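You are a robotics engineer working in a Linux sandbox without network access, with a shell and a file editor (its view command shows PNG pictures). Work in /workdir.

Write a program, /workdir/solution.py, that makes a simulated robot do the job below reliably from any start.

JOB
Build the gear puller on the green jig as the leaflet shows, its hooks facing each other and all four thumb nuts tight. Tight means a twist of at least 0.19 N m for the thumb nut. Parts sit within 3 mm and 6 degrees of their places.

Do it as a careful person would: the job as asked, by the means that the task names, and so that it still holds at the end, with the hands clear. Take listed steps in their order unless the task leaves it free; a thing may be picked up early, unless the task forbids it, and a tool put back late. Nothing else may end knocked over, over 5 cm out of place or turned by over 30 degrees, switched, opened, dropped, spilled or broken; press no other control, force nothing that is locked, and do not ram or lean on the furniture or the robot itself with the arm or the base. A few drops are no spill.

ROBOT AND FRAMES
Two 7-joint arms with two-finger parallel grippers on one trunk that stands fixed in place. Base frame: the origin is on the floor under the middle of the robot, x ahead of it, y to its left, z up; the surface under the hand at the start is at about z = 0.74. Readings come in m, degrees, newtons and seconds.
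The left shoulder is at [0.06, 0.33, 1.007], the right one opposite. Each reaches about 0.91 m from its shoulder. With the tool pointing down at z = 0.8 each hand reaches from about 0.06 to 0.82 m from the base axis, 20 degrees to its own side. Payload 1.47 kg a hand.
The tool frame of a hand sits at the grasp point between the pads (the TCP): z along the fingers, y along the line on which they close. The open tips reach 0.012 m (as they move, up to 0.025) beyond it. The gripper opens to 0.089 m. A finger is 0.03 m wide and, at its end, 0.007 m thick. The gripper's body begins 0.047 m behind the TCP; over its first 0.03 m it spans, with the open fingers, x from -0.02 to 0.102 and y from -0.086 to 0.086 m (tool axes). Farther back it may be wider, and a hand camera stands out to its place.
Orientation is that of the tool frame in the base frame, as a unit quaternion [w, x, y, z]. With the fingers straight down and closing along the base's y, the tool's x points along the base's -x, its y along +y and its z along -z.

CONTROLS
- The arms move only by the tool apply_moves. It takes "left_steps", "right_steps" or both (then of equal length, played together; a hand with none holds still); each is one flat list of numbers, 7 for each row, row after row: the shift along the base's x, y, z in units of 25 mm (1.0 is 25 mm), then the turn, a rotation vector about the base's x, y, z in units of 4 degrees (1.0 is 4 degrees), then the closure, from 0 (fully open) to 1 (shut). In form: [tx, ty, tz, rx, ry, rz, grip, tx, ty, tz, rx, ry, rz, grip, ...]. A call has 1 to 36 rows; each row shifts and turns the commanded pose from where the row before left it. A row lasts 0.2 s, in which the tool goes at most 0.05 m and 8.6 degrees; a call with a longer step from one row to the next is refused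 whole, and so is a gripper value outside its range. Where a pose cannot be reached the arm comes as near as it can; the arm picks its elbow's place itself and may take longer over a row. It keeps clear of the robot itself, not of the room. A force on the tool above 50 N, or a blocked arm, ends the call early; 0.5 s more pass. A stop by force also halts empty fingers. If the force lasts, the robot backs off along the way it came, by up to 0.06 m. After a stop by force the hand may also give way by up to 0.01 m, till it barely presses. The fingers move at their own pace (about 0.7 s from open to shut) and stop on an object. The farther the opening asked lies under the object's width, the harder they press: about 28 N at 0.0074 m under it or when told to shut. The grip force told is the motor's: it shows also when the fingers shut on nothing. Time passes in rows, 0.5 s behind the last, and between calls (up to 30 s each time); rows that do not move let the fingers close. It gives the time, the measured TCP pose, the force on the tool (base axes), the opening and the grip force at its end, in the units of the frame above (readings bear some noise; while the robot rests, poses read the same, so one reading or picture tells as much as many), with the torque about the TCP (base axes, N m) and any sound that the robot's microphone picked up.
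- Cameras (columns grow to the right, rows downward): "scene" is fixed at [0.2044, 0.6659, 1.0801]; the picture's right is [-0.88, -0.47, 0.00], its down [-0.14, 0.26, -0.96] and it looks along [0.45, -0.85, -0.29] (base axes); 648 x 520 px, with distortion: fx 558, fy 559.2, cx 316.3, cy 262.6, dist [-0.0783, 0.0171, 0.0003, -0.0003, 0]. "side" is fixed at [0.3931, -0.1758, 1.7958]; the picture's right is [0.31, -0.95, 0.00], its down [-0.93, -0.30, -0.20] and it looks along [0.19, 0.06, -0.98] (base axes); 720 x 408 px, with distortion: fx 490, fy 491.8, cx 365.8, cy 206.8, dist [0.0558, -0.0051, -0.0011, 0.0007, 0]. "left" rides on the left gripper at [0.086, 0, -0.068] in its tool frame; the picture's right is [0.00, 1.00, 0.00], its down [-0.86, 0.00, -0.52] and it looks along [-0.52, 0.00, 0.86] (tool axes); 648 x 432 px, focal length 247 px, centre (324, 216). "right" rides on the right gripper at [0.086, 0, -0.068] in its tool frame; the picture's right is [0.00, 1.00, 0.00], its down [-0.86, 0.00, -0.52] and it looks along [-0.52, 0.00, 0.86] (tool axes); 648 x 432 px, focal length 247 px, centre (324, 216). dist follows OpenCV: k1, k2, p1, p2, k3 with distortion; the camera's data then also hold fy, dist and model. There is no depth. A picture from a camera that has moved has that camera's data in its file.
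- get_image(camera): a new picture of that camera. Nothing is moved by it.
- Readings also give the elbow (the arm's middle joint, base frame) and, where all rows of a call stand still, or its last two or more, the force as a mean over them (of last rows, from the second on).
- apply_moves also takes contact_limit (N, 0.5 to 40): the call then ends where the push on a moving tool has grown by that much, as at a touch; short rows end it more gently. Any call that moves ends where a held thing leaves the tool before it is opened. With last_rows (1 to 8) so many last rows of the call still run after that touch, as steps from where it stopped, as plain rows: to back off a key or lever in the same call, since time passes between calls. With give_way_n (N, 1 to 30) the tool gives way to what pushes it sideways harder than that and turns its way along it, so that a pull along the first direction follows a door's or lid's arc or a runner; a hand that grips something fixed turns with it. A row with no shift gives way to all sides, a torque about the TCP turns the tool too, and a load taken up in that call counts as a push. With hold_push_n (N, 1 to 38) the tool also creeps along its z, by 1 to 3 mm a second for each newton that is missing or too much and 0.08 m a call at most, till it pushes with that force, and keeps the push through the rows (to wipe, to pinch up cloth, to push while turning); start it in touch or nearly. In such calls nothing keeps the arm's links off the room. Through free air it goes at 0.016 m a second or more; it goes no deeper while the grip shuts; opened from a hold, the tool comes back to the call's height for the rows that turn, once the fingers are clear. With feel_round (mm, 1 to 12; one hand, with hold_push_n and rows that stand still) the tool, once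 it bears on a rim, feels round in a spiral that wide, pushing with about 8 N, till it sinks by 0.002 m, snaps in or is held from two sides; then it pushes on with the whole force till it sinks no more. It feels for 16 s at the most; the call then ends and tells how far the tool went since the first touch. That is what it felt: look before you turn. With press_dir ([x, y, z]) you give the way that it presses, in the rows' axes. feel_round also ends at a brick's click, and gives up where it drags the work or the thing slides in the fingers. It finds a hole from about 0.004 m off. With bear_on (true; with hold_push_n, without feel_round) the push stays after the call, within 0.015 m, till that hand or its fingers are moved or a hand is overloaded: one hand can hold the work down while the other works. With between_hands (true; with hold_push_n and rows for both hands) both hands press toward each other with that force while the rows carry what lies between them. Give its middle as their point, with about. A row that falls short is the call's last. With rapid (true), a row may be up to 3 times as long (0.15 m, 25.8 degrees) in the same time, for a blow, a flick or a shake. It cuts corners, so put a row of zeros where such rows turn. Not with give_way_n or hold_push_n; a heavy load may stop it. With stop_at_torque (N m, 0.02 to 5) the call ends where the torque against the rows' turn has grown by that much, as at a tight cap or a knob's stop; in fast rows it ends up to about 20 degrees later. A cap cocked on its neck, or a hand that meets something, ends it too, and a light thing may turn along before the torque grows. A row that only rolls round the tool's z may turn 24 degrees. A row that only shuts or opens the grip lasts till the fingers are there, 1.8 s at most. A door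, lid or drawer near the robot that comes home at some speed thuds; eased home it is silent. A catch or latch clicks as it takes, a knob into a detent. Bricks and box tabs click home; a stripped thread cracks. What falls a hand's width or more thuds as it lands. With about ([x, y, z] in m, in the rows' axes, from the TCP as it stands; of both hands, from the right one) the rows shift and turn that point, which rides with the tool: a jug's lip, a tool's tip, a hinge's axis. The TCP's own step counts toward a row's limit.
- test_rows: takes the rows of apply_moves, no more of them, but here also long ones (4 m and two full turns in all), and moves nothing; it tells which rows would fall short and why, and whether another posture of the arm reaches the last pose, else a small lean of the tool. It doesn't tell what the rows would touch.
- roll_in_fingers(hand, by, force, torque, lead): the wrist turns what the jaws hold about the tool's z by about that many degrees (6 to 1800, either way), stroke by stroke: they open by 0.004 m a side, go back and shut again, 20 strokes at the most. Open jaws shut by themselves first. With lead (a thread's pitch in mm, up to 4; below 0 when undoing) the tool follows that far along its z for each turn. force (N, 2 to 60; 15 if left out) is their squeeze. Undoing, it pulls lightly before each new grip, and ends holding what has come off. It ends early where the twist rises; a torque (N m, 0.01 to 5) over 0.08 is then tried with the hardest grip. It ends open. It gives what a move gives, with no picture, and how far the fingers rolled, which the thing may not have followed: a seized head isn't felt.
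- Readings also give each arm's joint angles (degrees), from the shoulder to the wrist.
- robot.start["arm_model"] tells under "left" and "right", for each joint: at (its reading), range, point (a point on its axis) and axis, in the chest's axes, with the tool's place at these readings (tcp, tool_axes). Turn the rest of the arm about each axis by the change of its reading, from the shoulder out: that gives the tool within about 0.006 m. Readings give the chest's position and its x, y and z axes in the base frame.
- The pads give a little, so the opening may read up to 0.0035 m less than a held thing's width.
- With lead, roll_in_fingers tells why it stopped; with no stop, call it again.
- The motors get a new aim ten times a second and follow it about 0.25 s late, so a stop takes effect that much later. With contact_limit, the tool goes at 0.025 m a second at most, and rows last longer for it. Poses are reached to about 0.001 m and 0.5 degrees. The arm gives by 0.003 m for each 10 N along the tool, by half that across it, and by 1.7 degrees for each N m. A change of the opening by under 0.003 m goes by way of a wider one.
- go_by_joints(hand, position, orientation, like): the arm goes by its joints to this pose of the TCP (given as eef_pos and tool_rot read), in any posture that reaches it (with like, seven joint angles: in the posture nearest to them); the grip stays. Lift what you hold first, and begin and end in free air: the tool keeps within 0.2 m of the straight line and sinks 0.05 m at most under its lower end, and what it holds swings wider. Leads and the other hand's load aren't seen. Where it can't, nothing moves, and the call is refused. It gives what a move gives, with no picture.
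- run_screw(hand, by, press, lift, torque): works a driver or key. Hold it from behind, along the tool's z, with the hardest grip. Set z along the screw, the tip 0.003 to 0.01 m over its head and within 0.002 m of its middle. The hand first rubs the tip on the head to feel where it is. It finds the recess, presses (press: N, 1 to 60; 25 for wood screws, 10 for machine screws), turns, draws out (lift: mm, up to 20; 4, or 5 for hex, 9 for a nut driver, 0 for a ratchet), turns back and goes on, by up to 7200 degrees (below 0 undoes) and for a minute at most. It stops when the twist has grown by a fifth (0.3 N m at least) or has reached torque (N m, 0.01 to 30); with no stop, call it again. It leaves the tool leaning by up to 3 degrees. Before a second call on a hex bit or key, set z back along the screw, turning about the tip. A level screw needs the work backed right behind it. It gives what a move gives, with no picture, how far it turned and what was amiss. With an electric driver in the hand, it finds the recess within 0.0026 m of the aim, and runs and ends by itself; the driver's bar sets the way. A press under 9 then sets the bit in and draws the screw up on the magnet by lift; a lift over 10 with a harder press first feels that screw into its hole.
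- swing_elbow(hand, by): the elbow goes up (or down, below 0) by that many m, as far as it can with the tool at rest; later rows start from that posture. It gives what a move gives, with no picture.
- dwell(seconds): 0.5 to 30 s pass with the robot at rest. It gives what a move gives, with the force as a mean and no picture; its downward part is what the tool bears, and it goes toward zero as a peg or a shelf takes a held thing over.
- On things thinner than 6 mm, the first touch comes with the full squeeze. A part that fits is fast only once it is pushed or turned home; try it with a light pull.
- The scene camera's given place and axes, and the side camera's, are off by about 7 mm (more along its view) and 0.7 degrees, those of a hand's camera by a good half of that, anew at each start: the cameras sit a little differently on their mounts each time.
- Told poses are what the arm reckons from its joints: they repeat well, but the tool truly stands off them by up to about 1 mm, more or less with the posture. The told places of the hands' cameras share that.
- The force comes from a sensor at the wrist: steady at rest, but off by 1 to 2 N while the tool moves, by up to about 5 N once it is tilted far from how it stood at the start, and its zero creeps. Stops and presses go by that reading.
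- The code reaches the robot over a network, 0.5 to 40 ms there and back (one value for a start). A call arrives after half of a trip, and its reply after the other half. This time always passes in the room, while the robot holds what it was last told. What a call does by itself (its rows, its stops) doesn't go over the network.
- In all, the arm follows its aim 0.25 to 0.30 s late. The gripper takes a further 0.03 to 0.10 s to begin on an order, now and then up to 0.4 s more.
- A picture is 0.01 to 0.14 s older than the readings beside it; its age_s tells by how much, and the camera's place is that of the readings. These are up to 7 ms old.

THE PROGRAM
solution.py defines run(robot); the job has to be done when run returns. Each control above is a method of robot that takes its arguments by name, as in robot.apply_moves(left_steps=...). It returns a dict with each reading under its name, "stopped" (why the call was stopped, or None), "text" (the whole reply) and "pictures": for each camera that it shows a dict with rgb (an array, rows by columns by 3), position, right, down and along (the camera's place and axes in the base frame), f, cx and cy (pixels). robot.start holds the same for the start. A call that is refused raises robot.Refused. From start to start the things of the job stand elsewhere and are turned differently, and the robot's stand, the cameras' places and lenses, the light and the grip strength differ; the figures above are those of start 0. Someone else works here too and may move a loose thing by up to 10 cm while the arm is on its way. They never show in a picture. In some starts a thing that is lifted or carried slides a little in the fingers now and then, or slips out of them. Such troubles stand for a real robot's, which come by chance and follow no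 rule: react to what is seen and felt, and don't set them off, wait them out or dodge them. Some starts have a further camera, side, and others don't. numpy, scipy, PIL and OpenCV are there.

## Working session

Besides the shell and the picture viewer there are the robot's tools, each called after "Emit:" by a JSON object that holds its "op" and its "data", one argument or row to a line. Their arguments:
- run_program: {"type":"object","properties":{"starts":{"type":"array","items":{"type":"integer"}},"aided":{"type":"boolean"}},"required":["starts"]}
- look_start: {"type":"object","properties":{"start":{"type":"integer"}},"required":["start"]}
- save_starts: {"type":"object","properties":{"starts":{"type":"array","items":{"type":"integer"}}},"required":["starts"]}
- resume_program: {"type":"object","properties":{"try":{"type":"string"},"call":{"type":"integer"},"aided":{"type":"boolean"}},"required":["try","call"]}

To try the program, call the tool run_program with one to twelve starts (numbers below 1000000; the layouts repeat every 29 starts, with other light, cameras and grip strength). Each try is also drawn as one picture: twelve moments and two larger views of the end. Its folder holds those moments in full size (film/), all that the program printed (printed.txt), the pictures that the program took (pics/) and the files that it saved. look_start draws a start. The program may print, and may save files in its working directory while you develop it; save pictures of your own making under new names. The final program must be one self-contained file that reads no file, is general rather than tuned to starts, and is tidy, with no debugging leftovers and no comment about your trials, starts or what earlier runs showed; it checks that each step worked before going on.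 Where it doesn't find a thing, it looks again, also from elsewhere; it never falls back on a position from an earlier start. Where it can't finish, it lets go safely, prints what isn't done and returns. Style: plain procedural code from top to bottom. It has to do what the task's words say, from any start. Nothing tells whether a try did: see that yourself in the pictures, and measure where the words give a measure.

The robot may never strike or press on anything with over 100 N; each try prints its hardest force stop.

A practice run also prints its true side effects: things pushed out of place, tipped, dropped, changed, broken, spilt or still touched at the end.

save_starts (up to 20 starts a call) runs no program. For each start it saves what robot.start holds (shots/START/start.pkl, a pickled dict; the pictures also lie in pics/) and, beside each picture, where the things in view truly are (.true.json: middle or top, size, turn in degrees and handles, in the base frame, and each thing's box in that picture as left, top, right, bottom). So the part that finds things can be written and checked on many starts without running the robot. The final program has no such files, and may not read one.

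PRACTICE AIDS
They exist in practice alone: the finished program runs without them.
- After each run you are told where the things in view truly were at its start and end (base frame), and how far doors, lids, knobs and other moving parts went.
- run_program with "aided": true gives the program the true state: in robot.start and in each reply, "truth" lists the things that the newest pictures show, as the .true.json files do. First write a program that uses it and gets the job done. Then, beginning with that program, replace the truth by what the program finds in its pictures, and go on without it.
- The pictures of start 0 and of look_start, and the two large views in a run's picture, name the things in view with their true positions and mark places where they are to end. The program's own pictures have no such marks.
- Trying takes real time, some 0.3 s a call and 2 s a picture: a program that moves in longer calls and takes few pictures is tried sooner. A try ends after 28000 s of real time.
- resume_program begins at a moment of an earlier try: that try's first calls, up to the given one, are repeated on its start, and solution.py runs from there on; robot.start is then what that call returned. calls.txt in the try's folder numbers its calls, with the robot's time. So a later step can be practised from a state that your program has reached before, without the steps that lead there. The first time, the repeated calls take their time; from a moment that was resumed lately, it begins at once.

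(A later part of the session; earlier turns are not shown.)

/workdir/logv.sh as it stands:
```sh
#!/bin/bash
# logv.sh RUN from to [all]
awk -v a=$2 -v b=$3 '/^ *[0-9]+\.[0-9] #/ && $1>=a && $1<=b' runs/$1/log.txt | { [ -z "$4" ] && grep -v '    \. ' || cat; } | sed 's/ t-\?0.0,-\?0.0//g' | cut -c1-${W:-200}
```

Emit:
{"op": "run_program", "data": {
  "starts": [0,1,2,8,12,25],
  "aided": true
}}

```text
start 0: the program ran to its end; ended at 231 s after 146 calls; force stops 0; side effects: none; picture: runs/009_start0/film.png
truly, at the start (base frame, m): puller bolt middle [0.686, -0.264, 0.76], turned -2.0 degrees; puller bolt middle [0.654, -0.259, 0.76], turned 82.0 degrees; puller bolt middle [0.439, 0.205, 0.76], turned 164.0 degrees; puller bolt middle [0.512, -0.073, 0.76], turned 61.0 degrees; link strap middle [0.496, 0.106, 0.757], turned -74.0 degrees; link strap middle [0.546, 0.119, 0.757], turned -78.0 degrees; link strap middle [0.597, 0.132, 0.757], turned -73.0 degrees; link strap middle [0.647, 0.145, 0.757], turned -76.0 degrees; red puller yoke middle [0.841, 0.155, 0.748], turned 165.0 degrees; puller leg middle [0.743, -0.204, 0.748], turned 108.0 degrees; puller leg middle [0.739, -0.459, 0.748], turned -75.0 degrees; thumb nut middle [0.497, -0.002, 0.748], turned -75.0 degrees; thumb nut middle [0.462, -0.174, 0.748], turned 27.0 degrees; thumb nut middle [0.72, -0.092, 0.748], turned -136.0 degrees; thumb nut middle [0.521, -0.337, 0.748], turned 65.0 degrees; strap rest middle [0.572, 0.125, 0.747], turned 14.0 degrees
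truly, at the end (base frame, m): puller bolt middle [0.64, -0.197, 0.767], turned 31.0 degrees; puller bolt middle [0.64, -0.132, 0.767], turned 89.0 degrees; puller bolt middle [0.59, -0.109, 0.767], turned 157.0 degrees; puller bolt middle [0.59, -0.221, 0.767], turned 30.0 degrees; link strap middle [0.615, -0.209, 0.754], turned -154.0 degrees; link strap middle [0.616, -0.121, 0.754], turned 154.0 degrees; link strap middle [0.597, 0.132, 0.757], turned -73.0 degrees; link strap middle [0.647, 0.145, 0.757], turned -76.0 degrees; red puller yoke middle [0.841, 0.155, 0.748], turned 165.0 degrees; puller leg middle [0.743, -0.204, 0.748], turned 108.0 degrees; puller leg middle [0.739, -0.459, 0.748], turned -75.0 degrees; thumb nut middle [0.497, -0.002, 0.748], turned -75.0 degrees; thumb nut middle [0.462, -0.174, 0.748], turned 27.0 degrees; thumb nut middle [0.72, -0.092, 0.748], turned -136.0 degrees; thumb nut middle [0.521, -0.337, 0.748], turned 65.0 degrees; longest screwdriver shank middle [0.68, 0.515, 0.814], turned -70.0 degrees
Not done: these parts aren't in place: yoke, left leg, right leg, strap, strap, nut, nut, nut, nut

start 1: the program ran to its end; ended at 84 s after 52 calls; force stops 0; side effects: none; picture: runs/009_start1/film.png
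truly, at the start (base frame, m): puller bolt middle [0.866, 0.289, 0.76], turned -180.0 degrees; puller bolt middle [0.655, 0.083, 0.76], turned -73.0 degrees; puller bolt middle [0.363, 0.181, 0.76], turned 160.0 degrees; puller bolt middle [0.63, 0.156, 0.76], turned -29.0 degrees; link strap middle [0.626, 0.264, 0.757], turned -100.0 degrees; link strap middle [0.677, 0.253, 0.757], turned -104.0 degrees; link strap middle [0.727, 0.243, 0.757], turned -99.0 degrees; link strap middle [0.778, 0.232, 0.757], turned -102.0 degrees; red puller yoke middle [0.344, 0.034, 0.748], turned 6.0 degrees; puller leg middle [0.625, -0.18, 0.748], turned 91.0 degrees; puller leg middle [0.745, -0.003, 0.748], turned 173.0 degrees; thumb nut middle [0.71, -0.36, 0.748], turned -100.0 degrees; thumb nut middle [0.671, -0.116, 0.748], turned -8.0 degrees; thumb nut middle [0.713, -0.23, 0.748], turned 100.0 degrees; thumb nut middle [0.785, -0.152, 0.747], turned 11.0 degrees; brass ferrule middle [0.568, 0.395, 0.747], turned -90.0 degrees
truly, at the end (base frame, m): puller bolt middle [0.866, 0.289, 0.76], turned -180.0 degrees; puller bolt middle [0.655, 0.083, 0.76], turned -73.0 degrees; puller bolt middle [0.363, 0.181, 0.76], turned 160.0 degrees; puller bolt middle [0.63, 0.156, 0.76], turned -29.0 degrees; link strap middle [0.626, 0.264, 0.757], turned -100.0 degrees; link strap middle [0.677, 0.253, 0.757], turned -104.0 degrees; link strap middle [0.727, 0.243, 0.757], turned -99.0 degrees; link strap middle [0.778, 0.232, 0.757], turned -102.0 degrees; red puller yoke middle [0.344, 0.034, 0.748], turned 6.0 degrees; puller leg middle [0.625, -0.18, 0.748], turned 91.0 degrees; puller leg middle [0.745, -0.003, 0.748], turned 173.0 degrees; thumb nut middle [0.71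, -0.36, 0.748], turned -100.0 degrees; thumb nut middle [0.671, -0.116, 0.748], turned -8.0 degrees; thumb nut middle [0.713, -0.23, 0.748], turned 100.0 degrees; thumb nut middle [0.785, -0.152, 0.747], turned 11.0 degrees; plumb bob middle [0.492, -0.607, 0.749], turned -86.0 degrees
A move was refused: row 1 steps farther than a row can; nothing moved
Not done: these parts aren't in place: bolt, bolt, bolt, bolt, strap, strap, yoke, left leg, right leg, strap, strap, nut, nut, nut, nut

start 2: the program ran to its end; ended at 103 s after 67 calls; force stops 0; side effects: none; picture: runs/009_start2/film.png
truly, at the start (base frame, m): puller bolt middle [0.513, 0.1, 0.76], turned -137.0 degrees; puller bolt middle [0.872, 0.189, 0.76], turned 107.0 degrees; puller bolt middle [0.42, 0.069, 0.76], turned -172.0 degrees; puller bolt middle [0.482, 0.063, 0.76], turned -160.0 degrees; link strap middle [0.497, 0.241, 0.757], turned -97.0 degrees; link strap middle [0.548, 0.233, 0.757], turned -101.0 degrees; link strap middle [0.599, 0.225, 0.757], turned -96.0 degrees; link strap middle [0.651, 0.216, 0.757], turned -99.0 degrees; red puller yoke middle [0.714, 0.022, 0.748], turned -140.0 degrees; puller leg middle [0.658, -0.227, 0.748], turned 96.0 degrees; puller leg middle [0.557, -0.292, 0.748], turned -11.0 degrees; thumb nut middle [0.461, -0.351, 0.748], turned -88.0 degrees; thumb nut middle [0.383, -0.056, 0.748], turned -82.0 degrees; thumb nut middle [0.798, -0.355, 0.748], turned -151.0 degrees; thumb nut middle [0.564, -0.193, 0.748], turned 24.0 degrees; strap rest middle [0.574, 0.229, 0.747], turned -9.0 degrees
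truly, at the end (base frame, m): puller bolt middle [0.513, 0.1, 0.76], turned -137.0 degrees; puller bolt middle [0.872, 0.189, 0.76], turned 107.0 degrees; puller bolt middle [0.42, 0.069, 0.76], turned -172.0 degrees; puller bolt middle [0.64, -0.033, 0.767], turned -148.0 degrees; link strap middle [0.497, 0.241, 0.757], turned -97.0 degrees; link strap middle [0.548, 0.233, 0.757], turned -101.0 degrees; link strap middle [0.599, 0.225, 0.757], turned -96.0 degrees; link strap middle [0.651, 0.216, 0.757], turned -99.0 degrees; red puller yoke middle [0.714, 0.022, 0.748], turned -140.0 degrees; puller leg middle [0.658, -0.227, 0.748], turned 96.0 degrees; puller leg middle [0.557, -0.292, 0.748], turned -11.0 degrees; thumb nut middle [0.461, -0.351, 0.748], turned -88.0 degrees; thumb nut middle [0.383, -0.056, 0.748], turned -82.0 degrees; thumb nut middle [0.798, -0.355, 0.748], turned -151.0 degrees; thumb nut middle [0.564, -0.193, 0.748], turned 24.0 degrees; brass ferrule middle [0.54, 0.4, 0.747], turned -90.0 degrees
A move was refused: row 1 steps farther than a row can; nothing moved
Not done: these parts aren't in place: bolt, bolt, bolt, strap, strap, yoke, left leg, right leg, strap, strap, nut, nut, nut, nut

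start 8: the program ran to its end; ended at 133 s after 81 calls; force stops 0; side effects: none; picture: runs/009_start8/film.png
truly, at the start (base frame, m): puller bolt middle [0.434, -0.071, 0.76], turned 39.0 degrees; puller bolt middle [0.576, 0.103, 0.76], turned 46.0 degrees; puller bolt middle [0.396, 0.175, 0.76], turned -2.0 degrees; puller bolt middle [0.458, -0.134, 0.76], turned -81.0 degrees; link strap middle [0.642, 0.181, 0.757], turned -85.0 degrees; link strap middle [0.694, 0.184, 0.757], turned -89.0 degrees; link strap middle [0.746, 0.186, 0.757], turned -84.0 degrees; link strap middle [0.798, 0.189, 0.757], turned -87.0 degrees; red puller yoke middle [0.7, 0.056, 0.748], turned -99.0 degrees; puller leg middle [0.685, -0.28, 0.748], turned 69.0 degrees; puller leg middle [0.74, -0.123, 0.748], turned -68.0 degrees; thumb nut middle [0.625, -0.381, 0.748], turned 82.0 degrees; thumb nut middle [0.305, -0.148, 0.748], turned 97.0 degrees; thumb nut middle [0.487, 0.076, 0.748], turned -179.0 degrees; thumb nut middle [0.529, -0.375, 0.748], turned -152.0 degrees; brass ferrule middle [0.54, 0.4, 0.747], turned -90.0 degrees
truly, at the end (base frame, m): puller bolt middle [0.434, -0.071, 0.76], turned 39.0 degrees; puller bolt middle [0.438, -0.008, 0.76], turned 12.0 degrees; puller bolt middle [0.396, 0.175, 0.76], turned -2.0 degrees; puller bolt middle [0.458, -0.134, 0.76], turned -81.0 degrees; link strap middle [0.642, 0.181, 0.757], turned -85.0 degrees; link strap middle [0.694, 0.184, 0.757], turned -89.0 degrees; link strap middle [0.746, 0.186, 0.757], turned -84.0 degrees; link strap middle [0.798, 0.189, 0.757], turned -87.0 degrees; red puller yoke middle [0.7, 0.056, 0.748], turned -99.0 degrees; puller leg middle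 [0.685, -0.28, 0.748], turned 69.0 degrees; puller leg middle [0.74, -0.123, 0.748], turned -68.0 degrees; thumb nut middle [0.625, -0.381, 0.748], turned 82.0 degrees; thumb nut middle [0.305, -0.148, 0.748], turned 97.0 degrees; thumb nut middle [0.487, 0.076, 0.748], turned -179.0 degrees; thumb nut middle [0.529, -0.375, 0.748], turned -152.0 degrees; plumb bob middle [0.492, -0.657, 0.749], turned -86.0 degrees
A move was refused: row 1 steps farther than a row can; nothing moved
Not done: these parts aren't in place: bolt, bolt, bolt, bolt, strap, strap, yoke, left leg, right leg, strap, strap, nut, nut, nut, nut

start 12: the program ran to its end; ended at 845 s after 488 calls; force stops 0; side effects: none; picture: runs/009_start12/film.png
truly, at the start (base frame, m): puller bolt middle [0.454, -0.083, 0.76], turned -46.0 degrees; puller bolt middle [0.58, 0.165, 0.76], turned 85.0 degrees; puller bolt middle [0.666, 0.195, 0.76], turned -33.0 degrees; puller bolt middle [0.592, 0.076, 0.76], turned -47.0 degrees; link strap middle [0.545, 0.312, 0.757], turned -83.0 degrees; link strap middle [0.596, 0.317, 0.757], turned -87.0 degrees; link strap middle [0.648, 0.321, 0.757], turned -82.0 degrees; link strap middle [0.7, 0.326, 0.757], turned -85.0 degrees; red puller yoke middle [0.718, 0.083, 0.748], turned 170.0 degrees; puller leg middle [0.651, -0.114, 0.748], turned 94.0 degrees; puller leg middle [0.707, -0.223, 0.748], turned -77.0 degrees; thumb nut middle [0.548, -0.299, 0.748], turned 158.0 degrees; thumb nut middle [0.535, -0.118, 0.748], turned 70.0 degrees; thumb nut middle [0.394, -0.02, 0.748], turned -14.0 degrees; thumb nut middle [0.802, -0.327, 0.748], turned 83.0 degrees; strap rest middle [0.622, 0.319, 0.747], turned 5.0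 degrees
truly, at the end (base frame, m): puller bolt middle [0.64, 0.017, 0.767], turned -38.0 degrees; puller bolt middle [0.64, -0.047, 0.767], turned 81.0 degrees; puller bolt middle [0.59, -0.071, 0.767], turned -40.0 degrees; puller bolt middle [0.59, 0.041, 0.767], turned -39.0 degrees; link strap middle [0.615, 0.029, 0.754], turned -26.0 degrees; link strap middle [0.615, -0.059, 0.774], turned 27.0 degrees; link strap middle [0.615, -0.059, 0.754], turned 26.0 degrees; link strap middle [0.614, 0.03, 0.774], turned -26.0 degrees; red puller yoke middle [0.639, -0.015, 0.764], turned -90.0 degrees; puller leg middle [0.546, 0.036, 0.764], turned 90.0 degrees; puller leg middle [0.547, -0.067, 0.764], turned -89.0 degrees; thumb nut middle [0.64, -0.047, 0.784], turned 165.0 degrees; thumb nut middle [0.59, 0.041, 0.784], turned -23.0 degrees; thumb nut middle [0.64, 0.017, 0.784], turned -30.0 degrees; thumb nut middle [0.59, -0.071, 0.784], turned 65.0 degrees; plumb bob middle [0.492, -0.607, 0.749], turned -86.0 degrees
truly, parts that move: brown mailer left front ear turns from 90 (shut) to 0 (open) degrees: -0 at the start, -0 to -0 on the way, -0 at the end

start 25: the program ran to its end; ended at 295 s after 171 calls; force stops 0; side effects: none; picture: runs/009_start25/film.png
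truly, at the start (base frame, m): puller bolt middle [0.729, 0.27, 0.76], turned -57.0 degrees; puller bolt middle [0.516, 0.033, 0.76], turned 106.0 degrees; puller bolt middle [0.77, -0.021, 0.76], turned -147.0 degrees; puller bolt middle [0.679, 0.28, 0.76], turned -142.0 degrees; link strap middle [0.638, 0.197, 0.757], turned -84.0 degrees; link strap middle [0.69, 0.2, 0.757], turned -88.0 degrees; link strap middle [0.742, 0.204, 0.757], turned -83.0 degrees; link strap middle [0.794, 0.208, 0.757], turned -86.0 degrees; red puller yoke middle [0.794, 0.075, 0.748], turned -80.0 degrees; puller leg middle [0.754, -0.252, 0.748], turned 113.0 degrees; puller leg middle [0.63, -0.426, 0.748], turned -37.0 degrees; thumb nut middle [0.783, -0.067, 0.748], turned 121.0 degrees; thumb nut middle [0.609, -0.202, 0.748], turned 35.0 degrees; thumb nut middle [0.526, -0.218, 0.748], turned -146.0 degrees; thumb nut middle [0.558, -0.299, 0.748], turned -119.0 degrees
truly, at the end (base frame, m): puller bolt middle [0.74, -0.033, 0.767], turned -90.0 degrees; puller bolt middle [0.74, -0.097, 0.767], turned 92.0 degrees; puller bolt middle [0.69, -0.121, 0.767], turned -150.0 degrees; puller bolt middle [0.69, -0.009, 0.767], turned -150.0 degrees; link strap middle [0.715, -0.02, 0.754], turned 154.0 degrees; link strap middle [0.69, 0.2, 0.757], turned -88.0 degrees; link strap middle [0.587, 0.035, 0.75], turned -87.0 degrees; link strap middle [0.794, 0.208, 0.757], turned -86.0 degrees; red puller yoke middle [0.794, 0.075, 0.748], turned -80.0 degrees; puller leg middle [0.754, -0.252, 0.748], turned 113.0 degrees; puller leg middle [0.63, -0.426, 0.748], turned -37.0 degrees; thumb nut middle [0.783, -0.067, 0.748], turned 121.0 degrees; thumb nut middle [0.609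, -0.202, 0.748], turned 35.0 degrees; thumb nut middle [0.526, -0.218, 0.748], turned -146.0 degrees; thumb nut middle [0.558, -0.299, 0.748], turned -119.0 degrees; strap rest middle [0.716, 0.202, 0.747], turned 4.0 degrees
A move was refused: row 1 steps farther than a row can; nothing moved
Not done: these parts aren't in place: strap, yoke, left leg, right leg, strap, strap, nut, nut, nut, nut
```

```bash
cd /workdir && for s in 1 2 8 25; do echo "== $s"; tail -n 12 runs/009_start$s/log.txt | cut -c1-220; done
```

```text
== 1
  63.2 #11 found bolt 0.564 (630.5 155.1 740.0 y15.4 t0.0,0.0)
  63.2 #11 found bolt 0.561 (655.0 81.2 740.0 y29.1 t0.0,0.0)
  63.2 #11 PICK bolt left True 0.109 (655.0 81.2 785.8 y-30.9 t0.0,0.0) 0.02
  75.8 #11    . l rows 9  (654.6 81.5 889.7 y-31.2 t0.2,-0.1) F [0.30 -0.30 0.20] M [0.04 0.03 0.00] op 60.1 0  
  75.8 #11    . miss l [-0.36 0.34 -0.30] [0.06 0.22 -0.28] spare 65.3
  77.2 #11    . l joints (655.3 81.2 890.2 y-30.7 t0.1,0.2) F [0.40 -0.10 -0.10] M [0.02 0.06 -0.01] op 60.1 0.1  
  78.4 #11    . l rows 3  (654.9 81.4 825.9 y-30.9 t0.3,0.0) F [0.60 -0.30 0.20] M [0.02 0.08 -0.01] op 60.1 0.1  
  78.4 #11    . miss l [-0.06 0.24 0.13] [-0.05 0.25 0.08] spare 76.2
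  78.4 #12 check bolt 0.675 0 (654.6 82.2 740.0 y46.4 t0.0,0.0) was (655.0 81.2 740.0 y29.1 t0.0,0.0)
  79.6 #12    . l rows 1  (654.8 81.5 825.9 y-30.7 t-0.0,-0.0) F [0.60 0.00 -0.20] M [0.00 0.09 0.00] op 20.2 0  
  84.2 #12    . l rows 16  (360.4 499.6 1050.4 y29.8 t-0.3,0.1) F [0.10 0.10 -0.20] M [-0.02 0.01 0.00] op 20.2 0  
  84.2 #12    . miss l [0.40 -0.40 0.40] [-0.05 -0.25 -0.20] spare 253
== 2
  93.0 #14    . l rows 4  (638.7 -32.4 833.2 y-30.2 t-0.1,0.0) F [-0.30 0.20 -0.30] M [-0.02 -0.05 -0.01] op 20.4 0  
  93.0 #14    . miss l [-0.66 0.41 0.10] [-0.03 -0.11 -0.06] spare 36.9
  93.0 #15 seated bolt 0.502 0.556 (-0.1 0.3 0.0 y-3.5 t0.0,0.0)
  93.0 #15 PICK bolt left True 1.63 (511.7 100.5 787.3 y-24.2 t-5.5,2.5) 0.02
  96.9 #15    . l rows 8  (512.2 99.9 889.7 y-24.3 t-5.4,2.7) F [0.00 -0.50 -0.20] M [0.07 -0.02 0.02] op 60.3 0.1  
  96.9 #15    . miss l [0.49 -0.56 -0.30] [-0.22 0.06 -0.11] spare 226
  98.2 #15    . l rows 3  (512.2 100.1 826.2 y-24.3 t-5.4,2.7) F [-0.40 -0.30 -0.20] M [0.04 -0.05 0.01] op 60.3 0.1  
  98.2 #15    . miss l [0.49 -0.36 -1.1] [-0.22 0.06 -0.11] spare 239
  98.2 #16 check bolt 0.652 0 (513.4 99.6 740.0 y-22.5 t0.0,0.0) was (513.3 99.7 740.0 y-9.2 t0.0,0.0)
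  99.4 #16    . l rows 1  (512.3 99.9 827.7 y-24.3 t-5.4,2.7) F [-0.50 -0.50 -0.30] M [0.07 -0.07 0.00] op 20.4 0.1  
 102.7 #16    . l rows 14  (359.5 499.9 1049.3 y30.3 t0.2,0.1) F [-0.10 -0.10 -0.50] M [0.01 -0.03 0.01] op 20.4 0.1  
 102.7 #16    . miss l [-0.50 -0.10 -0.70] [-0.06 0.22 0.27] spare 253
== 8
 122.6 #19    . l rows 1  (435.2 -3.3 786.9 y-50.1 t-2.9,4.1) F [0.00 0.10 -0.60] M [-0.01 -0.02 0.01] op 20.5 0.1  
 123.9 #19    . l rows 4  (435.5 -2.3 827.1 y-50.1 t-3.0,4.2) F [0.00 0.20 -0.20] M [-0.03 -0.01 0.01] op 20.5 0.1  
 123.9 #19    . miss l [0.66 0.39 -0.00] [-0.14 -0.24 -0.10] spare 239
 123.9 #19 PICK bolt left True 0.148 (435.4 -3.8 785.8 y-30.0 t0.0,0.0) 0.02
 126.3 #19    . l rows 6  (435.5 -4.5 889.7 y-30.2 t-0.3,0.2) F [0.40 0.10 -0.20] M [-0.01 0.04 0.01] op 60.5 0.1  
 126.3 #19    . miss l [0.12 -0.71 -0.30] [-0.20 -0.30 -0.16] spare 203
 127.6 #19    . l rows 3  (435.3 -3.8 825.1 y-30.3 t-0.0,-0.0) F [0.40 0.70 -0.50] M [-0.09 0.06 0.02] op 60.5 0.1  
 127.6 #19    . miss l [-0.08 -0.01 -0.67] [0.00 -0.00 -0.27] spare 218
 127.6 #20 check bolt 0.384 0 (436.2 -5.6 740.0 y15.3 t0.0,0.0) was (435.4 -3.8 740.0 y30.0 t0.0,0.0)
 128.8 #20    . l rows 1  (435.4 -3.7 825.0 y-30.3 t-0.0,-0.0) F [0.50 0.40 -0.30] M [-0.06 0.07 0.02] op 20.5 0  
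 132.8 #20    . l rows 16  (359.1 500.4 1050.2 y30.3 t0.0,-0.0) F [0.00 0.40 -0.40] M [-0.05 -0.01 0.01] op 20.5 0.1  
 132.8 #20    . miss l [-0.90 0.40 0.20] [0.00 0.00 0.27] spare 253
== 25
 284.2 #38 PUT DOWN strap (494.9 -65.1 740.0 y90.0 t0.0,0.0)
 287.1 #38    . l rows 17  (586.1 34.4 824.7 y-86.4 t0.1,-0.1) F [0.20 -0.20 -0.90] M [0.06 0.04 0.00] op 19.7 23.8  {'left hand out of reach, approached as far as the arm can': 'row 11 (row 11: the arm would meet the ot
 287.1 #38    . miss l [91.2 99.8 29.4] [0.08 0.08 3.6] spare 136
 287.1 #39 held strap 0.551 0.603 (-1.0 0.0 26.4 y-179.9 t-1.6,-0.1) was (-0.2 -0.0 25.3 y180.0 t-0.0,-0.0) op 19.7
 288.0 #39    . r rows 16  (711.3 -23.1 876.3 y-25.8 t-1.7,0.7) F [0.50 -0.20 0.70] M [0.04 0.07 -0.02] op 32.4 0  {'right hand out of reach, approached as far as the arm can': 'row 1 (row 1: the arm is stretched; short 
 288.0 #39    . miss r [351.3 476.9 -173.7] [-0.81 -1.7 4.2] spare 253
 292.1 #39    . l rows 29 {'contact_limit': 4} (586.6 34.5 777.4 y-86.2 t0.1,-0.1) F [-0.10 -0.30 -0.40] M [0.06 -0.03 0.01] op 19.7 23.6 stopped in row 18 (left hand): the force on the tool changed by as much as was ask
 293.1 #39    . l rows 1  (586.6 34.5 777.4 y-86.2 t0.1,-0.1) F [0.10 -0.20 -0.50] M [0.05 0.01 0.00] op 27.6 0  
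 294.5 #39    . l rows 4  (586.3 35.1 817.3 y-86.2 t0.1,-0.1) F [0.10 -0.10 -0.20] M [0.03 0.01 -0.01] op 27.6 0.1  
 294.5 #39    . miss l [-0.30 0.60 -0.10] [0.00 -0.00 0.00] spare 117
 295.3 #39    . l rows 20  (586.6 35.2 835.8 y-86.2 t0.1,-0.1) F [-0.10 -1.2 -0.20] M [0.19 -0.03 0.00] op 27.6 0.1  {'left hand out of reach, approached as far as the arm can': 'row 1 (row 1: the arm would meet the othe
 295.3 #39    . miss l [226.6 -464.8 -214.2] [-0.04 0.13 -116.2] spare 253
```

```bash
cd /workdir && W=170 ./logv.sh 009_start12 0 900 | grep -v ' stroke ' | head -150
```

```text
  33.2 #5 mount right 0.846 [-1.5 -0.22 -5.4]
  60.8 #11 mount left 0.941 [-3.9 0.10 -5.1]
  60.8 #11 jig 0.669 (575.4 -15.7 752.0 y0.0) leaflet (808.4 -5.2 740.0 y-3.0)
  60.8 #11 found yoke 0.718 (718.3 81.0 740.0 y-100.1)
  60.8 #11 found right leg 0.654 (750.3 -217.5 740.0 y13.0)
  60.8 #11 found left leg 0.636 (694.1 -107.1 740.0 y4.2)
  60.8 #11 found nut 0.681 (394.3 -20.5 740.0 y0.0)
  60.8 #11 found nut 0.642 (548.8 -299.6 740.0 y-0.2)
  60.8 #11 found nut 0.63 (535.4 -118.4 740.0 y-0.1)
  60.8 #11 found nut 0.612 (801.8 -327.6 740.0 y-0.1)
  60.8 #11 found strap 0.59 (701.0 325.4 755.0 y94.9)
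  60.8 #11 found strap 0.581 (649.2 320.5 755.0 y97.9)
  60.8 #11 found strap 0.564 (597.6 315.9 755.0 y93.2)
  60.8 #11 found strap 0.562 (545.7 311.2 755.0 y97.1)
  60.8 #11 found bolt 0.641 (592.0 75.2 740.0 y16.9)
  60.8 #11 found bolt 0.63 (666.9 194.2 740.0 y27.0)
  60.8 #11 found bolt 0.609 (581.0 163.8 740.0 y27.6)
  60.8 #11 found bolt 0.604 (454.5 -84.2 740.0 y11.4)
  60.8 #11 PICK bolt left True 0.0421 (454.5 -84.2 785.8 y-48.6) 0.02
  76.5 #12 check bolt 0.461 0 (454.2 -83.9 740.0 y14.6) was (454.5 -84.2 740.0 y11.4)
  82.2 #13 held bolt 0.538 0.552 (-0.5 -0.2 44.9 y-60.0 t-0.1,-0.1) was (-0.1 -0.0 44.8 y-60.0) op 7.6
  82.2 #13 SEAT bolt 0.0174 (639.9 16.3 791.5 y-30.0)
  85.4 #14 SLID bolt 0.395 0.554 (-3.2 -0.0 44.0 y-60.2 t-5.1,0.1) was (-0.1 -0.0 44.8 y-60.0) op 7.6
  85.4 #14 SEAT bolt 0.0183 (639.2 16.6 790.8 y-30.1 t-4.5,2.5)
  86.4 #15 held bolt 0.554 0.574 (-3.6 -0.0 44.8 y-60.1 t-4.5,0.2) was (-3.2 -0.0 44.0 y-60.2 t-5.1,0.1) op 7.6
  86.4 #15 jig [0.63] (574.9 -16.0 752.0 y-0.1)
  88.9 #15 down [0.43 -0.00 5.4]
  97.1 #16 FELT clock: 97.1
  99.0 #16 down [-0.37 2.4 -0.02]
 101.3 #17 seated bolt -0.0163 0.586 (1.0 0.5 0.0 y0.4)
 101.3 #17 PICK bolt left True 0.197 (581.0 163.8 785.8 y-32.4) 0.02
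 105.1 #18 check bolt 0.672 0 (580.6 164.3 740.0 y30.3) was (581.0 163.8 740.0 y27.6)
 110.7 #19 held bolt 0.553 0.574 (-0.7 -0.1 45.5 y-59.8 t-0.1,-0.1) was (-0.2 -0.0 45.5 y-60.0) op 7.6
 110.7 #19 SEAT bolt 0.0342 (639.6 -48.2 792.2 y-30.1)
 113.9 #20 SLID bolt 0.442 0.578 (-4.7 0.2 45.8 y-60.1 t-5.0,0.3) was (-0.2 -0.0 45.5 y-60.0) op 7.6
 113.9 #20 SEAT bolt 0.0367 (640.0 -48.5 792.8 y-30.0 t-4.4,2.2)
 114.7 #21 held bolt 0.558 0.583 (-0.7 0.6 46.4 y-59.7 t1.8,0.8) was (-4.7 0.2 45.8 y-60.1 t-5.0,0.3) op 7.6
 114.7 #21 jig [0.65 0.15] (575.3 -15.7 752.0 y-0.1)
 117.7 #21 down [0.32 -0.44 4.8]
 130.6 #22 FELT clock: 130.6
 132.5 #22 down [-1.7 1.7 -0.88]
 134.7 #23 seated bolt -0.876 0.633 (0.4 0.5 0.0 y0.0)
 134.7 #23 PICK bolt left True 0.179 (592.0 75.2 785.8 y-28.1) 0.02
 139.9 #24 check bolt 0.738 0 (591.8 75.9 740.0 y12.0) was (592.0 75.2 740.0 y16.9)
 145.9 #25 held bolt 0.663 0.685 (-0.3 -0.2 45.9 y-45.1 t0.0,-0.4) was (-0.0 -0.0 45.6 y-45.0) op 7.6
 145.9 #25 SEAT bolt 0.15 (590.4 40.2 792.3 y-15.1)
 148.2 #26 SLID bolt 0.394 0.478 (-2.8 -0.3 44.9 y-44.9 t-4.0,-0.7) was (-0.0 -0.0 45.6 y-45.0) op 7.6
 148.2 #26 SEAT bolt 0.153 (590.1 40.6 791.7 y-15.0 t-3.7,1.7)
 149.8 #27 held bolt 0.458 0.567 (-3.6 -0.1 46.0 y-44.7 t-4.5,-0.3) was (-2.8 -0.3 44.9 y-44.9 t-4.0,-0.7) op 7.6
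 149.8 #27 jig [0.50 0.22 0.25] (575.3 -16.1 752.0 y-0.1)
 152.5 #27 down [0.59 0.41 5.4]
 159.7 #28 FELT clock: 159.7
 161.6 #28 down [-2.0 1.7 0.31]
 163.9 #29 seated bolt 0.311 0.622 (-0.2 1.2 0.0 y-1.8)
 163.9 #29 PICK bolt left True 0.305 (666.9 194.2 785.8 y-18.0) 0.02
 169.3 #30 check bolt 0.654 0 (666.7 194.7 740.0 y27.3) was (666.9 194.2 740.0 y27.0)
 175.2 #31 held bolt 0.653 0.672 (-0.8 0.1 46.4 y-45.0 t0.1,0.3) was (-0.4 -0.0 46.1 y-45.0) op 7.6
 175.2 #31 SEAT bolt 0.245 (590.6 -72.3 792.8 y-15.1)
 179.0 #32 SLID bolt 0.378 0.481 (-4.0 -0.3 46.2 y-45.1 t-4.9,-0.6) was (-0.4 -0.0 46.1 y-45.0) op 7.6
 179.0 #32 SEAT bolt 0.251 (590.4 -72.0 793.0 y-15.0 t-4.5,1.9)
 179.8 #33 held bolt 0.381 0.402 (-4.5 -0.8 46.7 y-45.0 t-5.1,-1.3) was (-4.0 -0.3 46.2 y-45.1 t-4.9,-0.6) op 7.6
 179.8 #33 jig [0.44 0.10 0.32 0.47] (575.4 -15.8 752.0 y0.2)
 182.4 #33 down [0.19 -0.02 4.9]
 199.5 #34 FELT clock: 199.5
 201.4 #34 down [-3.7 1.4 0.36]
 203.6 #35 seated bolt 0.363 0.653 (-1.0 0.9 0.0 y0.3)
 203.6 #35 PICK strap left True 0.928 (545.7 311.2 780.2 y-82.9) 0.032
 208.8 #36 check strap 0.54 0 (545.5 312.0 755.0 y97.4) was (545.7 311.2 755.0 y97.1)
 214.2 #36 touch -0.191
 218.2 #37 held strap 0.553 0.616 (-1.1 0.1 27.4 y-179.7 t-2.0,0.1) was (0.3 -0.0 26.2 y180.0) op 19.7
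 218.2 #37 SEAT strap 0.0316 (614.7 28.5 778.2 y-25.7)
 221.6 #38 SLID strap 0.476 0.559 (-1.0 0.3 26.9 y-180.0 t-1.7,0.2) was (0.3 -0.0 26.2 y180.0) op 19.7
 221.6 #38 SEAT strap 0.0332 (615.3 28.4 778.9 y-25.7 t-1.6,0.5)
 222.4 #39 held strap 0.57 0.571 (-1.1 0.3 27.1 y180.0 t-1.8,0.2) was (-1.0 0.3 26.9 y-180.0 t-1.7,0.2) op 19.7
 222.4 #39 jig [0.63 0.25 0.35 0.00 0.39] (575.2 -15.8 752.0 y0.0)
 229.4 #39 down [0.28 0.01 0.07]
 231.7 #40 seated strap 0.0712 0.794 (-0.9 -0.3 0.0 y-0.3)
 231.7 #40 PICK strap left True 1.58 (649.2 320.5 780.2 y-82.1) 0.032
 235.8 #41 check strap 0.563 0 (649.1 321.4 755.0 y98.3) was (649.2 320.5 755.0 y97.9)
 241.5 #41 touch -0.291
 244.4 #42 held strap 0.556 0.583 (0.6 -0.1 25.3 y-179.9 t-0.3,-0.4) was (0.0 -0.0 25.9 y180.0) op 20
 244.4 #42 SEAT strap 0.678 (614.9 -59.8 777.9 y25.9)
 248.9 #43 held strap 0.588 0.607 (0.1 -0.0 25.5 y-179.9 t-0.9,0.3) was (0.0 -0.0 25.9 y180.0) op 20
 248.9 #43 jig [0.47 0.17 0.40 0.40 0.00 0.70] (575.1 -15.5 752.0 y0.1)
 256.3 #43 down [0.33 -0.41 0.30]
 258.5 #44 seated strap 0.3 0.732 (-0.1 0.7 0.0 y-0.0)
 258.5 #44 PICK yoke left True 1.27 (724.1 113.5 766.4 y-100.1) 0.023
 264.5 #45 check yoke 0.64 0 (718.8 81.6 740.0 y-99.8) was (718.3 81.0 740.0 y-100.1)
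 270.6 #46 held yoke 0.519 0.546 (33.2 -0.0 26.3 y0.3 t-0.2,-0.7) was (33.1 -0.0 26.7 y0.0) op 11.6
 270.6 #46 SEAT yoke 0.359 (606.5 -15.5 782.7 y0.1)
 274.9 #47 held yoke 0.491 0.497 (33.6 0.0 26.0 y-0.1 t1.2,0.3) was (33.1 -0.0 26.7 y0.0) op 11.6
 274.9 #47 jig [0.59 0.15 0.74 0.31 0.48 0.48 0.43] (575.3 -15.8 752.0 y-0.0)
 281.8 #47 down [-0.33 0.02 0.30]
 284.2 #48 seated yoke 0.301 0.502 (-0.4 -0.1 0.0 y-0.3)
 284.2 #48 PICK left leg right True 16.5 (653.2 -110.1 777.6 y4.2) 0.027
 295.6 #49 check left leg 0.484 0.428 (694.5 -107.0 740.0 y4.1) was (694.1 -107.1 740.0 y4.2)
 301.4 #50 held left leg 0.448 0.496 (40.1 0.2 38.7 y0.8 t-0.4,-1.2) was (40.8 -0.0 37.7 y0.0) op 15.7
 301.4 #50 SEAT left leg 0.434 (549.5 41.5 793.7 y-1.8)
 304.2 #51 held left leg 0.447 0.509 (39.7 0.3 39.8 y0.6 t-0.7,0.8) was (40.8 -0.0 37.7 y0.0) op 15.7
 304.2 #51 jig [0.46 0.35 0.28 0.34 0.41 0.82 0.10 0.34] (575.4 -15.1 752.0 y0.0)
 311.0 #51 down [-0.15 -0.43 0.30]
 313.2 #52 seated left leg 0.3 0.46 (-0.5 -0.0 0.0 y0.9)
 313.2 #52 PICK right leg right True 8.88 (705.8 -227.8 769.7 y13.0 t-11.7,-2.7) 0.027
 318.7 #53 check right leg 0.492 0.381 (750.3 -217.4 740.0 y13.3) was (750.3 -217.5 740.0 y13.0)
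 325.3 #54 held right leg 0.498 0.531 (34.0 -0.0 50.8 y-0.2 t-20.0,-0.0) was (38.7 -0.0 39.1 y-0.0 t-12.0,-0.0) op 15.7
 325.3 #54 SEAT right leg 0.323 (544.4 -72.6 786.2 y1.8 t-12.0,-0.4)
 328.3 #55 held right leg 0.477 0.494 (38.8 -0.1 37.6 y0.2 t-10.7,-0.7) was (38.7 -0.0 39.1 y-0.0 t-12.0,-0.0) op 15.7
 328.3 #55 jig [0.68 0.25 0.39 0.33 0.00 0.53 0.45 0.50 0.52] (575.1 -15.1 752.0 y0.2)
 334.9 #55 down [-0.08 0.41 0.30]
 337.2 #56 seated right leg 0.3 0.514 (-0.6 0.7 0.0 y-0.5)
 337.2 #56 PICK strap left True 3.97 (701.0 325.4 780.2 y-85.1) 0.032
 349.3 #57 check strap 0.601 0 (700.9 326.7 755.0 y95.1) was (701.0 325.4 755.0 y94.9)
 354.9 #57 touch -0.0909
 357.8 #58 held strap 0.506 0.584 (0.6 -0.1 26.2 y-180.0 t-1.0,-0.3) was (-0.0 -0.0 26.0 y180.0) op 19.7
 357.8 #58 SEAT strap 0.0314 (614.7 29.1 798.0 y-25.7)
 361.4 #59 held strap 0.452 0.587 (0.1 0.3 26.5 y-180.0 t-1.4,0.1) was (-0.0 -0.0 26.0 y180.0) op 19.7
 361.4 #59 jig [0.55 0.21 0.22 0.00 0.61 0.00 0.22 0.45 0.83 0.38] (575.3 -16.0 752.0 y-0.0)
 366.3 #59 down [0.20 0.04 -0.10]
 368.5 #60 seated strap -0.1 0.71 (-1.5 -0.1 0.0 y0.3)
 368.5 #60 PICK strap left True 1.63 (597.6 315.9 780.2 y-86.8) 0.032
 372.6 #61 check strap 0.559 0 (597.3 316.6 755.0 y93.1) was (597.6 315.9 755.0 y93.2)
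 378.1 #61 touch -0.0909
 381.1 #62 held strap 0.481 0.512 (0.7 -0.1 25.1 y179.9 t0.3,-0.2) was (-0.2 -0.0 25.8 y180.0) op 20
 381.1 #62 SEAT strap 0.677 (615.1 -60.0 797.8 y25.8)
 385.7 #63 held strap 0.602 0.637 (0.4 -0.0 25.7 y-179.9 t-1.2,-0.2) was (-0.2 -0.0 25.8 y180.0) op 20
 385.7 #63 jig [0.50 0.21 0.73 0.37 0.00 0.00 0.00 0.34 0.61 0.15 0.69] (575.2 -15.8 752.0 y-0.0)
 390.5 #63 down [0.61 0.26 0.40]
 392.8 #64 seated strap 0.4 0.715 (-0.1 0.0 0.0 y0.2)
 392.8 #64 PICK nut left True 0.0326 (394.3 -20.5 768.4 y-45.0) 0.0355
 397.7 #65 check nut 0.63 0.311 (394.2 -20.4 740.0 y0.2) was (394.3 -20.5 740.0 y0.0)
 403.8 #66 held nut 0.768 0.787 (0.5 -0.0 28.2 y-45.0 t0.8,-0.4) was (0.4 -0.0 28.5 y-45.0) op 24
 403.8 #66 SEAT nut 0.0175 (639.3 16.4 804.5 y-30.0)
 407.0 #67 held nut 0.721 0.752 (0.7 -0.1 28.1 y-45.0 t1.0,-0.4) was (0.4 -0.0 28.5 y-45.0) op 24
 407.0 #67 jig [0.65 0.49 0.44 0.64 0.56 0.54 0.00 0.41 0.41 0.46 0.41 0.61] (575.6 -15.6 752.0 y-0.1)
 410.2 #67 down [-0.29 0.23 7.6]
 410.2 #67 STROKE 318 24
 478.9 #67 tighten 0.21 0 True [('bolt', -39.0, 0.767), (' nut', -25.0, 0.784)]
 487.2 #67 tighten 0.3 0.02 False [('bolt', -40.0, 0.767), (' nut', -31.0, 0.784)]
 496.3 #67 tighten 0.3 0.03 False [('bolt', -40.0, 0.767), (' nut', -32.0, 0.784)]
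 498.6 #68 seated nut 7.6 0.618 (0.1 0.0 0.0 y0.7)
 498.6 #68 PICK nut right True 3.09 (548.8 -299.6 768.4 y-0.2) 0.0355
 509.5 #69 check nut 0.554 0.298 (548.8 -299.3 740.0 y-0.1) was (548.8 -299.6 740.0 y-0.2)
 516.0 #70 SLID nut 0.674 0.775 (-1.5 -0.0 28.9 y0.0 t0.2,0.4) was (0.3 -0.0 27.6 y0.0) op 24
 516.0 #70 SEAT nut 0.0463 (641.6 -47.0 804.9 y30.0 t0.3,-0.3)
 519.2 #71 held nut 0.61 0.703 (-1.3 0.0 28.1 y0.1 t-1.9,0.9) was (-1.5 -0.0 28.9 y0.0 t0.2,0.4) op 24
 519.2 #71 jig [0.54 0.00 0.48 0.25 0.58 0.22 0.00 0.37 0.37 0.24 0.10 0.28 0.33] (575.1 -15.1 752.0 y0.1)
 522.2 #71 down [-0.30 -0.17 6.1]
 522.2 #71 STROKE 318 24
 589.0 #71 tighten 0.21 0.02 True [('bolt', 81.0, 0.767), (' nut', 172.0, 0.784)]
 597.2 #71 tighten 0.3 0.02 False [('bolt', 80.0, 0.767), (' nut', 167.0, 0.784)]
```

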